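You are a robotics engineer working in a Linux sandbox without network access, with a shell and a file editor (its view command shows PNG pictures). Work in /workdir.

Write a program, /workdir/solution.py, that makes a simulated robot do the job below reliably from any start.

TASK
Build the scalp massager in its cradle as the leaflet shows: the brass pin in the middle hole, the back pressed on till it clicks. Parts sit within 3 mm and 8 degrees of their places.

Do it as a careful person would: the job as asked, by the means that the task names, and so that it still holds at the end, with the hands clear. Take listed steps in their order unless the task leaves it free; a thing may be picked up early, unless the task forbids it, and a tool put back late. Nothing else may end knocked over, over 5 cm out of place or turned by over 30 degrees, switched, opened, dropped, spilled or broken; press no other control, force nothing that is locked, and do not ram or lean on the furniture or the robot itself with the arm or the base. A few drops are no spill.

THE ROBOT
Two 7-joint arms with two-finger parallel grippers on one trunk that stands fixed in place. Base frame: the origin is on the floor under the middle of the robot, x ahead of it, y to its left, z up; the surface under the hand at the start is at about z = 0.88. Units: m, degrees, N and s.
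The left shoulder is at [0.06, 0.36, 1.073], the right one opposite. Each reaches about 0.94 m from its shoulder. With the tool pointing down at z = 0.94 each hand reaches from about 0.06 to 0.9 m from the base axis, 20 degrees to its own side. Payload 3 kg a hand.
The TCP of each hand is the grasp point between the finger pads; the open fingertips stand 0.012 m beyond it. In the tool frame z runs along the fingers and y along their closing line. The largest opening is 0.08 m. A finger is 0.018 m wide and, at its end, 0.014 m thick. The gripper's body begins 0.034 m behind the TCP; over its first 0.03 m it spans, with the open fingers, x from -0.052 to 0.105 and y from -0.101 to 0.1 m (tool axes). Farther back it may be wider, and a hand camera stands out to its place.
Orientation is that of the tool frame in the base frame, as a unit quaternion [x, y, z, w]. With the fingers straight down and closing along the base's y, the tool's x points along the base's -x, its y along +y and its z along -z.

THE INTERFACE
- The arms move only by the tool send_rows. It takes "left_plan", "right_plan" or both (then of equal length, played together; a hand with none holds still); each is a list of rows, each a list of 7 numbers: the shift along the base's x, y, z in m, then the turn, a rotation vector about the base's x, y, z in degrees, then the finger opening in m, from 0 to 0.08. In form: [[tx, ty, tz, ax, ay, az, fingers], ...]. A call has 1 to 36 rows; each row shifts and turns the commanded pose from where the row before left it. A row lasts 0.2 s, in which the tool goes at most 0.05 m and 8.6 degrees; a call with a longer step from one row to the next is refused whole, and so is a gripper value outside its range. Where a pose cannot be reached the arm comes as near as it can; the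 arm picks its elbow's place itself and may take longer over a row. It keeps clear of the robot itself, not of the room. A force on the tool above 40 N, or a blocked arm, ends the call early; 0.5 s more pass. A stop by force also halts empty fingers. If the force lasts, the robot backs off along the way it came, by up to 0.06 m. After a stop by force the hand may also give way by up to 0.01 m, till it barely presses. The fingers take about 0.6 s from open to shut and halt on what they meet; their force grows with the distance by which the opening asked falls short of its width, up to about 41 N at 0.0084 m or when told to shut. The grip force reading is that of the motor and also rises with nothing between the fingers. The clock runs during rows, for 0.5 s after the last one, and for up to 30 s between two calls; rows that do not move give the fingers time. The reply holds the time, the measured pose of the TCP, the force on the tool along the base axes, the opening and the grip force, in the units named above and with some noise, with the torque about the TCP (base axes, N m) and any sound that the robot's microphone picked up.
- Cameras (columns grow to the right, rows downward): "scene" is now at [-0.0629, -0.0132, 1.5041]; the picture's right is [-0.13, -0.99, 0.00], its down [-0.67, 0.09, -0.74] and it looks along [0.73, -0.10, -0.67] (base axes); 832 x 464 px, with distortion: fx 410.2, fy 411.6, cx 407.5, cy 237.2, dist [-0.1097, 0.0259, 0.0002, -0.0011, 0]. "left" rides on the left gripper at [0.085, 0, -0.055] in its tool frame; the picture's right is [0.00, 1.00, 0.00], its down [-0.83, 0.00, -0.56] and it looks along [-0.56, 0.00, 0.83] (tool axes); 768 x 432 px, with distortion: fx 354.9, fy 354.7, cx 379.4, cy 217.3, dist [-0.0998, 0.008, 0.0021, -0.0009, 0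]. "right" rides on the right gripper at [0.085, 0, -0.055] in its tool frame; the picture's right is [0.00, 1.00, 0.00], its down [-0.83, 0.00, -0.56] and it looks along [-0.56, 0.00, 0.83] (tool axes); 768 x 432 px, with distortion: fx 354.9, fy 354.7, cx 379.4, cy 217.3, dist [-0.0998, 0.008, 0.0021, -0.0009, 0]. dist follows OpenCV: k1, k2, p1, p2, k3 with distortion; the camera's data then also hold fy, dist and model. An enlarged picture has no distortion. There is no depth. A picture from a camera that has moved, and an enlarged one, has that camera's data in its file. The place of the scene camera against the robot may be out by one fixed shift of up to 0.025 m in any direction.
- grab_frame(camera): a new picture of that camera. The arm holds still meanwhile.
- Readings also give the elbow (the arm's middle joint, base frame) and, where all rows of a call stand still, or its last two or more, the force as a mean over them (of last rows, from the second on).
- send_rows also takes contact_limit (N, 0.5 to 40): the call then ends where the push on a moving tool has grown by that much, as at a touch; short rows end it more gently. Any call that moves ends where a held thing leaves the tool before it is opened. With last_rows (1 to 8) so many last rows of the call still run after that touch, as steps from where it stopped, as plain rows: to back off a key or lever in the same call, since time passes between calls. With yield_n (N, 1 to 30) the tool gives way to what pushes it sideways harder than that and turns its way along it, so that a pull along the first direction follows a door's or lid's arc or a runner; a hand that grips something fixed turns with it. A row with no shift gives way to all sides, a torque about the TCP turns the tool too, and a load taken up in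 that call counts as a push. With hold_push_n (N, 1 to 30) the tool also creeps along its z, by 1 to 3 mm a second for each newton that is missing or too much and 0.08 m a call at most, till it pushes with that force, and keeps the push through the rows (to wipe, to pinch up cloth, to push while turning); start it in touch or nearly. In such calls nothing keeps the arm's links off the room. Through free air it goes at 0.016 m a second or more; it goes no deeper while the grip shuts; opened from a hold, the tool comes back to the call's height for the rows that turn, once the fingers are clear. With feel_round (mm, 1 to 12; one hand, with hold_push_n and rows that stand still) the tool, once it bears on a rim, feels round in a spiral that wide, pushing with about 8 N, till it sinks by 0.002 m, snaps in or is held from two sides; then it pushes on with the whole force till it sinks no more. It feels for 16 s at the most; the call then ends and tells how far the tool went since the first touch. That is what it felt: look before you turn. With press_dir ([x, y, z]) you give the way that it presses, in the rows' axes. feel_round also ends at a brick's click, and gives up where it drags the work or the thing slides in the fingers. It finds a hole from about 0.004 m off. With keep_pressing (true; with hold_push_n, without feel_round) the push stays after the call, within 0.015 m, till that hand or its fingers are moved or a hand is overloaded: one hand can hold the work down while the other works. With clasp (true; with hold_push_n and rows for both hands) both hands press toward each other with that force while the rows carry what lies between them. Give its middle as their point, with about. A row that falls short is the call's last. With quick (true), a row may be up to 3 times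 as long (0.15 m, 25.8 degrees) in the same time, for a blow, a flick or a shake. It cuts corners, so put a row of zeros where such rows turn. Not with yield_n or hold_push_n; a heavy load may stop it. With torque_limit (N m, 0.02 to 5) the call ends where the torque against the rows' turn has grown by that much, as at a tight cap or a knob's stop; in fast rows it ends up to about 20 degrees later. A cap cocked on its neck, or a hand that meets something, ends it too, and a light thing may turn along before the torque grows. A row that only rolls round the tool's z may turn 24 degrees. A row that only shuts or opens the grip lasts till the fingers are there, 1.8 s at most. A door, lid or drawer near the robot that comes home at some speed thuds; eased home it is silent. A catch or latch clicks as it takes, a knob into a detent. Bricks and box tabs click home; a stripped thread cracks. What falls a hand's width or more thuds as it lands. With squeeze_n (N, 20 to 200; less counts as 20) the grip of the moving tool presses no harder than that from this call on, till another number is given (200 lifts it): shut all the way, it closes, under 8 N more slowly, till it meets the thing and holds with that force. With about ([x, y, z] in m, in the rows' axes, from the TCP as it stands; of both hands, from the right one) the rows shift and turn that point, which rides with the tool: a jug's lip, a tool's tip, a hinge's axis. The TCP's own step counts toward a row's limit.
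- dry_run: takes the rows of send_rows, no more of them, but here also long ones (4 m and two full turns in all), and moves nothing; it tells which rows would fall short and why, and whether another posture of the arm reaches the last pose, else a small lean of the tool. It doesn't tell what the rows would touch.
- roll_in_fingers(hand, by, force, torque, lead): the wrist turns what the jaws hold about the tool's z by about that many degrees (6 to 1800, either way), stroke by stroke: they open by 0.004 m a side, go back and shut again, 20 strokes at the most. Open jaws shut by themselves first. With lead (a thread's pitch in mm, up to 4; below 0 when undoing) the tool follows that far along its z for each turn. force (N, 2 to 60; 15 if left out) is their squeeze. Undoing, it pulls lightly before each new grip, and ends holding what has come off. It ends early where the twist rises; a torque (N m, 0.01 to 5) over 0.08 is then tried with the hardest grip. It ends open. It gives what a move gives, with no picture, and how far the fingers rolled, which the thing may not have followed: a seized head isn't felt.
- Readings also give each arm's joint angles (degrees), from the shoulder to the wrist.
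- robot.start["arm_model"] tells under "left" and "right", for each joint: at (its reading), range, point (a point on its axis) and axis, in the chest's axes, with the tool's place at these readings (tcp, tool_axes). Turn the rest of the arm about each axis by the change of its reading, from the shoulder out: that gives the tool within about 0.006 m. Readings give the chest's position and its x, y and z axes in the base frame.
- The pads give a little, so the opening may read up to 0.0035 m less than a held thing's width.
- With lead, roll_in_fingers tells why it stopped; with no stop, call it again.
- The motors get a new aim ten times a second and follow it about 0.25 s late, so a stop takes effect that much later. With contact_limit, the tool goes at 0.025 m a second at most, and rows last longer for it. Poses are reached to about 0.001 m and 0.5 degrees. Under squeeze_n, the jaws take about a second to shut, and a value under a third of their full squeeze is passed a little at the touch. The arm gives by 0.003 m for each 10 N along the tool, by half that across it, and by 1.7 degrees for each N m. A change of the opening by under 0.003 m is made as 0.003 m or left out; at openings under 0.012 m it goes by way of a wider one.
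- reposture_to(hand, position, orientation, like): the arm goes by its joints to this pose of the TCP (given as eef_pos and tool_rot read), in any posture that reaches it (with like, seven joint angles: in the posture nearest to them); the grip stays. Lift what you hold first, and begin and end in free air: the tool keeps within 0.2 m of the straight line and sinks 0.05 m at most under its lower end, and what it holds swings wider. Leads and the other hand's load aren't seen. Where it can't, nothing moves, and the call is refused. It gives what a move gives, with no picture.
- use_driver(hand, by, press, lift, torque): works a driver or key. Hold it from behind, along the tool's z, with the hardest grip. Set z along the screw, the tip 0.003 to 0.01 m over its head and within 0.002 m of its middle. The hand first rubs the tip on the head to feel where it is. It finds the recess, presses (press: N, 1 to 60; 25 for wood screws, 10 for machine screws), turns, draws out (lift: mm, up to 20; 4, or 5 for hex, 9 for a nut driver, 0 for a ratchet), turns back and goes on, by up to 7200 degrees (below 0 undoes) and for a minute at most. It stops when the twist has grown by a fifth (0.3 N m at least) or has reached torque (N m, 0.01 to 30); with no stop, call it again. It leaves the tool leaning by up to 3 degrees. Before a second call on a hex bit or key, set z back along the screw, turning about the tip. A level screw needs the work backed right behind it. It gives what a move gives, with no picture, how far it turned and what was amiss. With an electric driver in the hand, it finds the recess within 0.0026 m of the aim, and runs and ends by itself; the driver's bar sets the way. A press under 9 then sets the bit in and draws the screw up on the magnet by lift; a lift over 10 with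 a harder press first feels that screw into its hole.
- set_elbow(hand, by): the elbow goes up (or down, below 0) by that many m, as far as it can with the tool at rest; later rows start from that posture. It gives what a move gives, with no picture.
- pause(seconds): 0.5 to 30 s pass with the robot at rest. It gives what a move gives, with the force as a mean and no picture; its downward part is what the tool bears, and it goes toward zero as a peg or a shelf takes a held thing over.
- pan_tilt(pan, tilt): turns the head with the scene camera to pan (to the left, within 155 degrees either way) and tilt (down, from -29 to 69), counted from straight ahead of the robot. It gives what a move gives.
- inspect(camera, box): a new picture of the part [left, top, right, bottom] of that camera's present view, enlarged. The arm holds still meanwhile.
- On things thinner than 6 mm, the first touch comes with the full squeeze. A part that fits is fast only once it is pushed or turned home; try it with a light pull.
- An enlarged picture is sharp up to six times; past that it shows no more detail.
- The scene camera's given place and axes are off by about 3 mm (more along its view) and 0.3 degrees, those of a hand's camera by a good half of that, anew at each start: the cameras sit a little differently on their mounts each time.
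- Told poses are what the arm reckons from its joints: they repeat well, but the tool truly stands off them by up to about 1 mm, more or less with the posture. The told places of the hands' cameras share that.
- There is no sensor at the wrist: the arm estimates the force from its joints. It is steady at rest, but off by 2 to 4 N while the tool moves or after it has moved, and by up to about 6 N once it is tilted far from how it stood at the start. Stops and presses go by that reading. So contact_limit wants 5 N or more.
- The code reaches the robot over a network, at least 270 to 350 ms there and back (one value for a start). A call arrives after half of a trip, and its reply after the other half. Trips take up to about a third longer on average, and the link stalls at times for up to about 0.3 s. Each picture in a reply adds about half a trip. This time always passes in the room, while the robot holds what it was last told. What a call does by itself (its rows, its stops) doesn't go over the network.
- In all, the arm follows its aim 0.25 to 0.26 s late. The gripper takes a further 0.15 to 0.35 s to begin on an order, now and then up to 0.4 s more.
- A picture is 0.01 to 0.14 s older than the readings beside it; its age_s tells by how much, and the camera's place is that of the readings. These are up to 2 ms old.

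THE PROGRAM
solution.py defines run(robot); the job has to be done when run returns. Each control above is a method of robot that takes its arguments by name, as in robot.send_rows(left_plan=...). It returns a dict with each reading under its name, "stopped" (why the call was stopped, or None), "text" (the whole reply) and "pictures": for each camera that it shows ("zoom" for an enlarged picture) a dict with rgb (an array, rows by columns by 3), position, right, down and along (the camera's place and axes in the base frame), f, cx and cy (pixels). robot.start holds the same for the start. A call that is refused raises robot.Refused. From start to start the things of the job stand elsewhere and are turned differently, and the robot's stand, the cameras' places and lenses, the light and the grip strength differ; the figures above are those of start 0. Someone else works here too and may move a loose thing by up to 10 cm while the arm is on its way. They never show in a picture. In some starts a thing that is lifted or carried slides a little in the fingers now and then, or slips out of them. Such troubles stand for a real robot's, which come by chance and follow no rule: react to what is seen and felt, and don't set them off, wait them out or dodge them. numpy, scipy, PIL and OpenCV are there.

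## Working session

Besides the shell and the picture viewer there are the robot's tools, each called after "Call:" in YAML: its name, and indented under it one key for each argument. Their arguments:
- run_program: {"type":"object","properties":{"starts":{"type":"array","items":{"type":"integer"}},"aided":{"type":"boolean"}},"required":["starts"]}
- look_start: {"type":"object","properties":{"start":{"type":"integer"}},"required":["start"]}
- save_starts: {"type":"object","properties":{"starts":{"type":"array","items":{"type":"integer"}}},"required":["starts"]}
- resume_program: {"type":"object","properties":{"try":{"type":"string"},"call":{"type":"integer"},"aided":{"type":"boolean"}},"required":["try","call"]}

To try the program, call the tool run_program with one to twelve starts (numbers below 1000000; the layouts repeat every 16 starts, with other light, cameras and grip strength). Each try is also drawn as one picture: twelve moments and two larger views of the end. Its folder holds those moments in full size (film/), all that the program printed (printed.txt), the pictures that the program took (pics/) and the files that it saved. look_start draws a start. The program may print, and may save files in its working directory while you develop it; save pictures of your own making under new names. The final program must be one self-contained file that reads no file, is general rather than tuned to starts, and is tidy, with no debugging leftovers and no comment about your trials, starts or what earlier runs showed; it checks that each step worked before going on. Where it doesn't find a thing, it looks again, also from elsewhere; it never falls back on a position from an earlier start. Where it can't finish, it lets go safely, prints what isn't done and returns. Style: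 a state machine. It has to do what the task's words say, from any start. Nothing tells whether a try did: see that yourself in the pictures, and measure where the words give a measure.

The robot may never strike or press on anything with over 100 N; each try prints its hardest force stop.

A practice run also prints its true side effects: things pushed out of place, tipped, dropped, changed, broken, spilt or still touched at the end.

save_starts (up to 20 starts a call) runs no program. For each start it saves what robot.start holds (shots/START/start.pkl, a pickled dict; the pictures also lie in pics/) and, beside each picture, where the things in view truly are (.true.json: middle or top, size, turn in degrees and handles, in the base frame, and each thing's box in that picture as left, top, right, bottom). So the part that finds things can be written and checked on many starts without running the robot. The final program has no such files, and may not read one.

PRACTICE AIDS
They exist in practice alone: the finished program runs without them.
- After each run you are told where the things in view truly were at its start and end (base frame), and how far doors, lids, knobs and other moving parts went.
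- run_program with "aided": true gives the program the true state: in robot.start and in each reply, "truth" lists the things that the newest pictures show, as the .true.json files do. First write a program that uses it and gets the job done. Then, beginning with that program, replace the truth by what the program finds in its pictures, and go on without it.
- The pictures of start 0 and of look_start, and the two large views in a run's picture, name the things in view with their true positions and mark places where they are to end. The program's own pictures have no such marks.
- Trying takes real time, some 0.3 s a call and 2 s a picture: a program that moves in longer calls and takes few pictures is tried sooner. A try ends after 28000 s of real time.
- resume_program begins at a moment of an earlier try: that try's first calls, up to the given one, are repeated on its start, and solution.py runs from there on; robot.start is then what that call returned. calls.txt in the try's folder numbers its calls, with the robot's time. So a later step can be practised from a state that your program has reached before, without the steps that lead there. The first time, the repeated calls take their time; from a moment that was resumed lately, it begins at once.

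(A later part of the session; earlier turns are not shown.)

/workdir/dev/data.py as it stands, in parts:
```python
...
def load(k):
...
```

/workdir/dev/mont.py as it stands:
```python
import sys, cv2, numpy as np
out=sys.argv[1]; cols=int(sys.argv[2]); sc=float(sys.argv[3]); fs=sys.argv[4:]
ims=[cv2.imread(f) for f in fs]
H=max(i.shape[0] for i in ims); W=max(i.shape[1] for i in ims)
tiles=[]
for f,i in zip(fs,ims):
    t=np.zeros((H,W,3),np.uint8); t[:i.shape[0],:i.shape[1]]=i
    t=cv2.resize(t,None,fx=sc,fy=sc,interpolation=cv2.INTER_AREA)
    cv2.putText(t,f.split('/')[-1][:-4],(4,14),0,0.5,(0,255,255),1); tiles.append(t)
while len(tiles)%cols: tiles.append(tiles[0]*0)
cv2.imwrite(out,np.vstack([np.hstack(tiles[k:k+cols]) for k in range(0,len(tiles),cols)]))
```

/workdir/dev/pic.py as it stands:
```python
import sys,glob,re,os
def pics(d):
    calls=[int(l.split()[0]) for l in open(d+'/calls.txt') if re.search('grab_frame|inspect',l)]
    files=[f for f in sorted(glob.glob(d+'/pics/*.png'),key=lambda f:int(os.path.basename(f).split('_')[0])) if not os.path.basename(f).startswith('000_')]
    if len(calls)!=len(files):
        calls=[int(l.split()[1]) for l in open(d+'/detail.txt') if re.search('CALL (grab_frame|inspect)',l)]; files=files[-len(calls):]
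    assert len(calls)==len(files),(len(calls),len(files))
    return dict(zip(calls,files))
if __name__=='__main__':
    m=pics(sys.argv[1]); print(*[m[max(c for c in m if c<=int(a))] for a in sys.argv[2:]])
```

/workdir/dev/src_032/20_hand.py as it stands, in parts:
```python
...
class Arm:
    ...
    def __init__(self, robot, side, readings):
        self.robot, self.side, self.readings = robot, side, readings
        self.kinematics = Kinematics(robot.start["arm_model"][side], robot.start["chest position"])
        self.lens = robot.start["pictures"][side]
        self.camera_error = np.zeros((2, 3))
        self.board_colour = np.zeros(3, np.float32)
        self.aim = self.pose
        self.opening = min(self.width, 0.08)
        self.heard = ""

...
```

View /workdir/dev/m1.png

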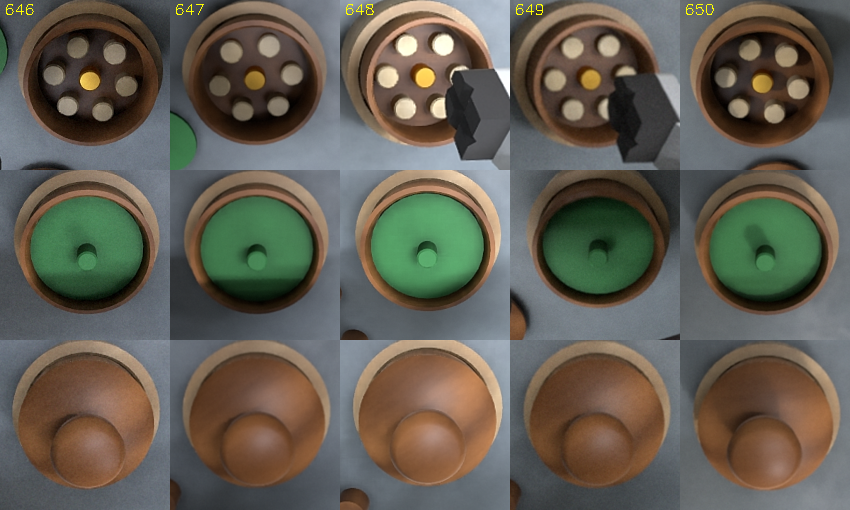

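Call:
run_program:
  starts: [651,652,653,654,655]

```text
start 651: the program ran to its end; ended at 659 s after 257 calls; force stops 0; side effects: none; picture: runs/034_start651/film.png
truly, at the start (base frame, m): brass pin middle [0.607, -0.062, 0.898], turned 32.0 degrees; wooden pin middle [0.566, 0.174, 0.897], turned -166.0 degrees; wooden pin middle [0.595, 0.105, 0.914], turned -90.0 degrees; wooden pin middle [0.655, 0.16, 0.914], turned -90.0 degrees; wooden pin middle [0.715, 0.16, 0.914], turned -90.0 degrees; wooden pin middle [0.71, 0.129, 0.897], turned 101.0 degrees; wooden pin middle [0.775, 0.16, 0.914], turned -90.0 degrees; pressure disc middle [0.808, -0.001, 0.901], turned -94.0 degrees; massager back middle [0.745, -0.145, 0.919], turned -90.0 degrees; plastic jar middle [0.755, 0.488, 1.188], turned -90.0 degrees; saucepan middle [0.653, -0.321, 0.922], turned -175.0 degrees; kitchen scale tare button middle [0.506, 0.257, 0.899], slid to -0.0 (shut 0.0, open 0.002); massager head middle [0.685, -0.005, 0.939], turned -90.0 degrees; kitchen scale middle [0.59, 0.315, 0.889], turned -88.0 degrees; massager parts board middle [0.685, -0.005, 0.906], turned -90.0 degrees
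truly, at the end (base frame, m): brass pin middle [0.684, -0.004, 0.923], turned 72.0 degrees; wooden pin middle [0.664, -0.017, 0.92], turned -160.0 degrees; wooden pin middle [0.663, 0.007, 0.92], turned -68.0 degrees; wooden pin middle [0.684, 0.019, 0.92], turned -53.0 degrees; wooden pin middle [0.705, 0.007, 0.92], turned -107.0 degrees; wooden pin middle [0.684, -0.028, 0.92], turned 134.0 degrees; wooden pin middle [0.705, -0.016, 0.92], turned -165.0 degrees; pressure disc middle [0.684, -0.004, 0.951], turned -92.0 degrees; massager back middle [0.684, -0.005, 0.974], turned -89.0 degrees; kitchen scale tare button middle [0.506, 0.257, 0.899], slid to -0.0 (shut 0.0, open 0.002); kitchen scale middle [0.59, 0.315, 0.889], turned -88.0 degrees; plastic jar middle [0.755, 0.488, 1.188], turned -90.0 degrees; jar lid middle [0.755, 0.488, 1.252], turned -90.0 degrees; saucepan middle [0.653, -0.321, 0.922], turned -175.0 degrees
truly, parts that move: kitchen scale tare button slides from 0 (shut) to 2 (open) mm: -0 at the start, -0 to -0 on the way, -0 at the end
The massager is built and its back has clicked home.

start 652: the program ran to its end; ended at 461 s after 189 calls; force stops 0; side effects: none; picture: runs/034_start652/film.png
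truly, at the start (base frame, m): brass pin middle [0.655, 0.155, 0.911], turned -90.0 degrees; wooden pin middle [0.555, 0.203, 0.897], turned -18.0 degrees; wooden pin middle [0.595, 0.155, 0.914], turned -90.0 degrees; wooden pin middle [0.655, 0.21, 0.914], turned -90.0 degrees; wooden pin middle [0.715, 0.21, 0.914], turned -90.0 degrees; wooden pin middle [0.715, 0.155, 0.914], turned -90.0 degrees; wooden pin middle [0.775, 0.21, 0.914], turned -90.0 degrees; pressure disc middle [0.583, 0.089, 0.901], turned -158.0 degrees; massager back middle [0.745, -0.095, 0.919], turned -90.0 degrees; plastic jar middle [0.755, 0.538, 1.188], turned -90.0 degrees; saucepan middle [0.653, -0.271, 0.922], turned -175.0 degrees; kitchen scale middle [0.59, 0.365, 0.889], turned -88.0 degrees; kitchen scale tare button middle [0.506, 0.307, 0.899], slid to -0.0 (shut 0.0, open 0.002); massager head middle [0.685, 0.045, 0.939], turned -90.0 degrees; massager parts board middle [0.685, 0.045, 0.906], turned -90.0 degrees
truly, at the end (base frame, m): pressure disc middle [0.686, 0.045, 0.951], turned -159.0 degrees; massager back middle [0.686, 0.045, 0.974], turned -89.0 degrees; kitchen scale tare button middle [0.506, 0.307, 0.899], slid to -0.0 (shut 0.0, open 0.002); kitchen scale middle [0.59, 0.365, 0.889], turned -88.0 degrees; steel bowl middle [0.625, -0.515, 0.906], turned -90.0 degrees; plastic jar middle [0.755, 0.538, 1.188], turned -90.0 degrees; jar lid middle [0.755, 0.538, 1.252], turned -90.0 degrees; saucepan middle [0.653, -0.271, 0.922], turned -175.0 degrees
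truly, parts that move: kitchen scale tare button slides from 0 (shut) to 2 (open) mm: -0 at the start, -0 to -0 on the way, -0 at the end
The massager is built and its back has clicked home.

start 653: the program ran to its end; ended at 722 s after 271 calls; force stops 0; side effects: none; picture: runs/034_start653/film.png
truly, at the start (base frame, m): brass pin middle [0.647, 0.038, 0.898], turned 71.0 degrees; wooden pin middle [0.595, 0.11, 0.914], turned -90.0 degrees; wooden pin middle [0.597, 0.035, 0.897], turned 106.0 degrees; wooden pin middle [0.655, 0.11, 0.914], turned -90.0 degrees; wooden pin middle [0.715, 0.11, 0.914], turned -90.0 degrees; wooden pin middle [0.715, 0.055, 0.914], turned -90.0 degrees; wooden pin middle [0.775, 0.11, 0.914], turned -90.0 degrees; pressure disc middle [0.602, -0.071, 0.901], turned -16.0 degrees; massager back middle [0.738, -0.172, 0.919], turned -156.0 degrees; plastic jar middle [0.755, 0.438, 1.188], turned -90.0 degrees; kitchen scale middle [0.59, 0.265, 0.889], turned -88.0 degrees; kitchen scale tare button middle [0.506, 0.207, 0.899], slid to -0.0 (shut 0.0, open 0.002); jar lid middle [0.755, 0.438, 1.252], turned -90.0 degrees; saucepan middle [0.653, -0.371, 0.922], turned -175.0 degrees; massager head middle [0.685, -0.055, 0.939], turned -90.0 degrees; massager parts board middle [0.685, -0.055, 0.906], turned -90.0 degrees
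truly, at the end (base frame, m): massager back middle [0.685, -0.055, 0.974], turned -156.0 degrees; kitchen scale tare button middle [0.506, 0.207, 0.899], slid to -0.0 (shut 0.0, open 0.002); kitchen scale middle [0.59, 0.265, 0.889], turned -88.0 degrees; plastic jar middle [0.755, 0.438, 1.188], turned -90.0 degrees; jar lid middle [0.755, 0.438, 1.252], turned -90.0 degrees; saucepan middle [0.653, -0.371, 0.922], turned -175.0 degrees
truly, parts that move: kitchen scale tare button slides from 0 (shut) to 2 (open) mm: -0 at the start, -0 to -0 on the way, -0 at the end
Setback: a brass pin does not show in its place
The massager is built and its back has clicked home.

start 654: the program ran to its end; ended at 731 s after 279 calls; force stops 0; side effects: none; picture: runs/034_start654/film.png
truly, at the start (base frame, m): brass pin middle [0.655, 0.155, 0.911], turned -90.0 degrees; wooden pin middle [0.639, 0.246, 0.896], turned 157.0 degrees; wooden pin middle [0.595, 0.155, 0.914], turned -90.0 degrees; wooden pin middle [0.655, 0.21, 0.914], turned -90.0 degrees; wooden pin middle [0.715, 0.21, 0.914], turned -90.0 degrees; wooden pin middle [0.692, 0.133, 0.897], turned -172.0 degrees; wooden pin middle [0.775, 0.21, 0.914], turned -90.0 degrees; pressure disc middle [0.577, -0.093, 0.901], turned 167.0 degrees; massager back middle [0.745, -0.095, 0.919], turned -90.0 degrees; kitchen scale tare button middle [0.506, 0.307, 0.899], slid to -0.0 (shut 0.0, open 0.002); kitchen scale middle [0.59, 0.365, 0.889], turned -88.0 degrees; plastic jar middle [0.755, 0.538, 1.188], turned -90.0 degrees; saucepan middle [0.653, -0.271, 0.922], turned -175.0 degrees; massager head middle [0.685, 0.045, 0.939], turned -90.0 degrees; massager parts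 board middle [0.685, 0.045, 0.906], turned -90.0 degrees
truly, at the end (base frame, m): pressure disc middle [0.686, 0.045, 0.951], turned 164.0 degrees; massager back middle [0.686, 0.045, 0.974], turned -89.0 degrees; kitchen scale tare button middle [0.506, 0.307, 0.899], slid to -0.0 (shut 0.0, open 0.002); kitchen scale middle [0.59, 0.365, 0.889], turned -88.0 degrees; steel bowl middle [0.625, -0.515, 0.906], turned -90.0 degrees; plastic jar middle [0.755, 0.538, 1.188], turned -90.0 degrees; saucepan middle [0.653, -0.271, 0.922], turned -175.0 degrees
truly, parts that move: kitchen scale tare button slides from 0 (shut) to 2 (open) mm: -0 at the start, -0 to -0 on the way, -0 at the end
Setback: the pressure disc is not where it was seen
The massager is built and its back has clicked home.

start 655: the program ran to its end; ended at 827 s after 310 calls; force stops 0; side effects: none; picture: runs/034_start655/film.png
truly, at the start (base frame, m): brass pin middle [0.705, 0.105, 0.911], turned -90.0 degrees; wooden pin middle [0.651, 0.182, 0.897], turned 70.0 degrees; wooden pin middle [0.645, 0.105, 0.914], turned -90.0 degrees; wooden pin middle [0.705, 0.16, 0.914], turned -90.0 degrees; wooden pin middle [0.765, 0.16, 0.914], turned -90.0 degrees; wooden pin middle [0.744, 0.067, 0.897], turned 141.0 degrees; wooden pin middle [0.825, 0.16, 0.914], turned -90.0 degrees; pressure disc middle [0.615, -0.009, 0.901], turned 15.0 degrees; massager back middle [0.795, -0.145, 0.919], turned -90.0 degrees; kitchen scale tare button middle [0.556, 0.257, 0.899], slid to -0.0 (shut 0.0, open 0.002); massager head middle [0.735, -0.005, 0.939], turned -90.0 degrees; saucepan middle [0.703, -0.321, 0.922], turned -175.0 degrees; kitchen scale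 middle [0.64, 0.315, 0.889], turned -88.0 degrees; massager parts board middle [0.735, -0.005, 0.906], turned -90.0 degrees; plastic jar middle [0.805, 0.488, 1.188], turned -90.0 degrees
truly, at the end (base frame, m): massager back middle [0.734, -0.005, 0.974], turned -88.0 degrees; kitchen scale tare button middle [0.556, 0.257, 0.899], slid to -0.0 (shut 0.0, open 0.002); kitchen scale middle [0.64, 0.315, 0.889], turned -88.0 degrees
truly, parts that move: kitchen scale tare button slides from 0 (shut) to 2 (open) mm: -0 at the start, -0 to -0 on the way, -0 at the end
Setback: a brass pin does not show in its place
Setback: the back is not where it was seen
The massager is built and its back has clicked home.
```

```bash
cd /workdir/dev; rm -f m1.png; python3 pins.py m1.png ../runs/034_start651:.685:-.005 ../runs/034_start652:.685:.045 ../runs/034_start653:.685:-.055 ../runs/034_start654:.685:.045 ../runs/034_start655:.735:-.005; cd ../runs; for d in 032_start645 034_start653 034_start655; do echo $d; grep -n pause $d/calls.txt; done
```

```text
032_start645
46:46 138.6 s pause
216:216 614.7 s pause
034_start653
60:60 168.8 s pause
034_start655
138:138 371.0 s pause
242:242 661.9 s pause
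```

View /workdir/dev/m1.png

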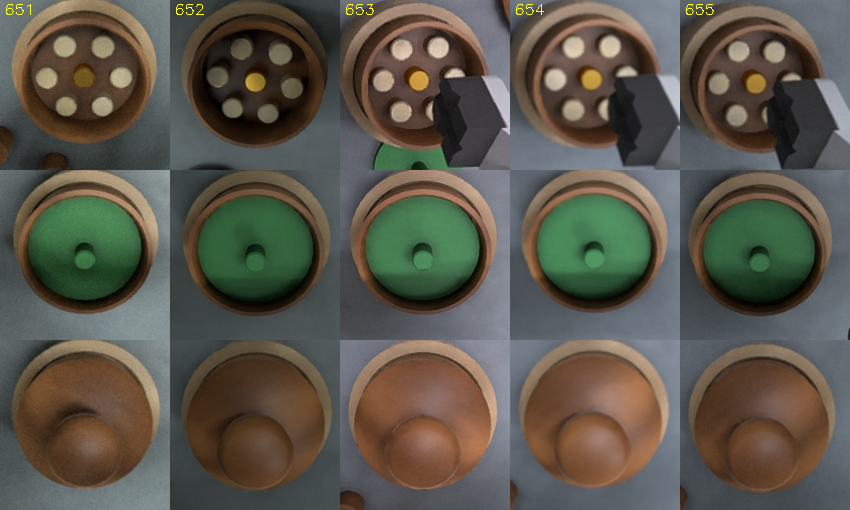

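```bash
cd /workdir/dev; cat > t24.py <<'E'
import sys,glob,json,os,cv2,numpy as np
from pic import pics
def crop(f,c,R=0.052,n=170):
    p=json.load(open(f[:-3]+'json')); o=c-p['position']; z=o@p['along']
    if z<=0.05: return None
    x_,y_=o@p['right']/z,o@p['down']/z; k=1-0.1*(x_*x_+y_*y_); u,v=x_*k*p['f']+p['cx'],y_*k*p['f']+p['cy']; r=R/z*p['f']
    if not(r<u<768-r and r<v<432-r): return None
    s=n/2/r
    return cv2.warpAffine(cv2.imread(f),np.float32([[s,0,n/2-s*u],[0,s,n/2-s*v]]),(n,n),flags=cv2.INTER_CUBIC),-o[2]/np.linalg.norm(o)
runs={'032_start640':(.685,-.055),'032_start643':(.685,-.005),'033_start648':(.685,-.005),'033_start649':(.685,-.005),'034_start653':(.685,-.055),'034_start654':(.685,.045),'034_start655':(.735,-.005)}
cols=[]
for d,xy in runs.items():
    P=pics('../runs/'+d); seq=[]
    for c,f in sorted(P.items()):
        if 'zoom' in f or 'scene' in f: continue
        t=crop(f,np.array([*xy,0.95]))
        if t and t[1]>0.75: m=t[0][65:105,65:105].astype(int); seq.append(((m[...,1]>1.25*m[...,2]).mean()>0.5,t[0]))
    k=next(i for i,s in enumerate(seq) if s[0])
    col=np.vstack([s[1] for s in seq[k-3:k]]); cv2.putText(col,d[-3:],(4,14),0,0.5,(0,255,255),1); cols.append(col)
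top=np.hstack(cols)
row=[]
for d,xy,call in (('032_start645',(.735,-.055),216),('034_start653',(.685,-.055),60),('034_start655',(.735,-.005),138)):
    P=pics('../runs/'+d); t=crop(P[max(c for c in P if c<call)],np.array([*xy,0.94]),0.045,340)[0]; cv2.putText(t,d[-3:]+' alarm',(4,14),0,0.5,(0,255,255),1); row.append(t)
row=np.hstack(row); row=np.pad(row,((0,0),(0,top.shape[1]-row.shape[1]),(0,0)))
cv2.imwrite('m2.png',np.vstack([top,row]))
E
python3 t24.py
```

```text
(no output)
```

View /workdir/dev/m2.png

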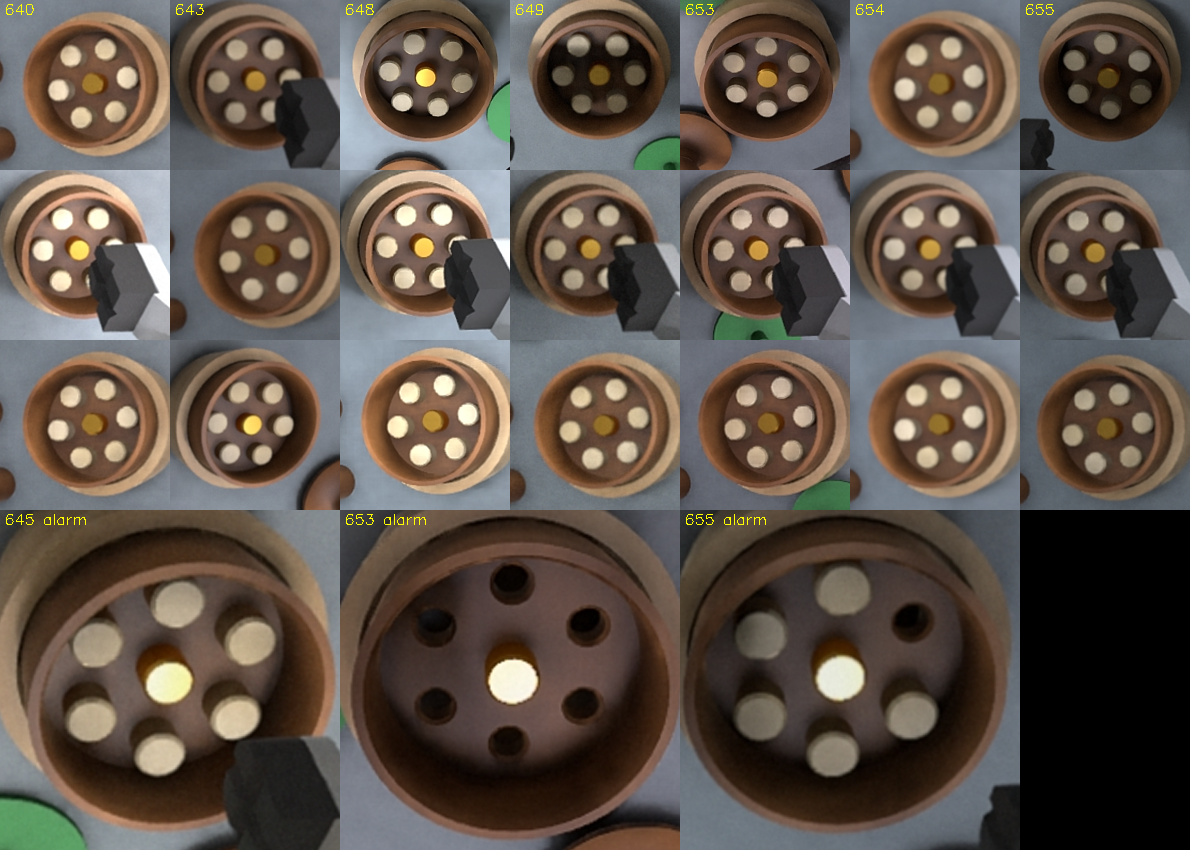

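```bash
cd /workdir/dev; grep -n pause ../runs/032_start644/calls.txt ../runs/033_start648/calls.txt; A=($(grep pause ../runs/032_start644/calls.txt | cut -d' ' -f1)); B=$(grep pause ../runs/033_start648/calls.txt | cut -d' ' -f1); python3 mont.py m3.png 2 0.8 $(python3 pic.py ../runs/032_start644 ${A[1]} ${A[2]}) $(python3 pic.py ../runs/033_start648 $B $((B+12))); cd /workdir; cmp solution.py runs/034_start655/solution.py && cmp solution.py runs/032_start640/solution.py && echo same-as-run; python3 -m pyflakes solution.py 2>&1 | head; grep -nE "LOG|PROBE|open\(|pickle|truth|sleep|trial|debug|TODO|start [0-9]|aided" solution.py; grep -n "^import\|^from" solution.py; grep -n "#" solution.py | cut -c1-150; tail -8 solution.py
```

```text
../runs/032_start644/calls.txt:21:21 62.6 s pause
../runs/032_start644/calls.txt:180:180 506.7 s pause
../runs/032_start644/calls.txt:217:217 618.8 s pause
../runs/033_start648/calls.txt:127:127 339.1 s pause
same-as-run
python3.13: No module named pyflakes
8:import heapq
9:import itertools
10:from collections import namedtuple
12:import cv2
13:import numpy as np
14:from scipy import ndimage
15:from scipy.spatial import cKDTree
16:from scipy.spatial.transform import Rotation
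30:# ---------------------------------------------------------------------------------- geometry
107:# ---------------------------------------------------------------------------------- the parts
168:# Slopes of a part's axis: as it lies on its side, and above which it falls onto its foot when it is let go.
333:# ---------------------------------------------------------------------------------- the hand
598:# ---------------------------------------------------------------------------------- pictures
600:# From red, green and blue to brightness and two colour contrasts, in which edges are looked for.
786:# ---------------------------------------------------------------------------------- finding the board
839:# ---------------------------------------------------------------------------------- finding the parts
1143:# ---------------------------------------------------------------------------------- planning
1150:# The tool, the wrist and the elbow of an arm that waits, from its shoulder; and the room that the other one leaves it.
1165:# Where the pads may meet a pin, in mm: how far from its top, how far toward the top from the pads' middle,
1166:# the pin's width there, and how much less sure such a hold is.
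1492:# ---------------------------------------------------------------------------------- the job
1497:# The camera's place over the board in m, then the tool's heading and tilt; mirrored for the right arm.
1538:    # ------------------------------------------------------------------ helpers
1699:    # ------------------------------------------------------------------ states
            self.arm.creep(raised(self.arm.aim, self.board.counter - self.arm.aim.p[2]), 2 * MM, limit=6.0)
            self.let_go(self.arm.width + 8 * MM)
        self.park(self.arm)
        return None


def run(robot):
    Job(robot).run()
```

View /workdir/dev/m3.png

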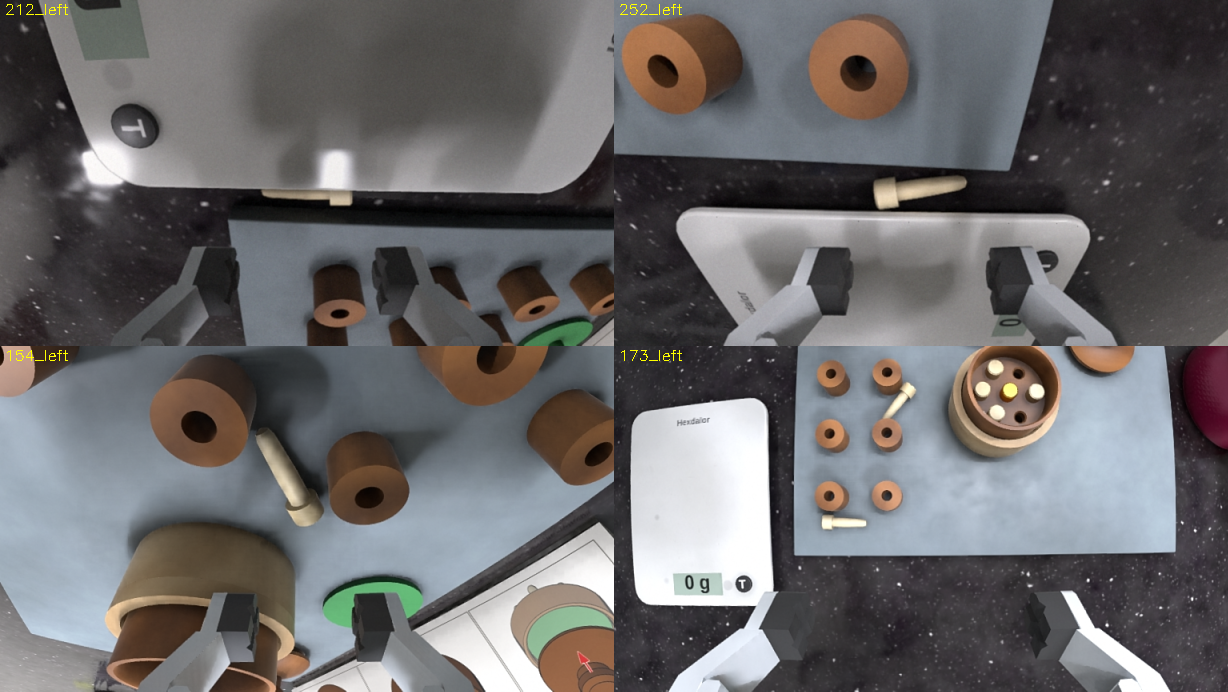

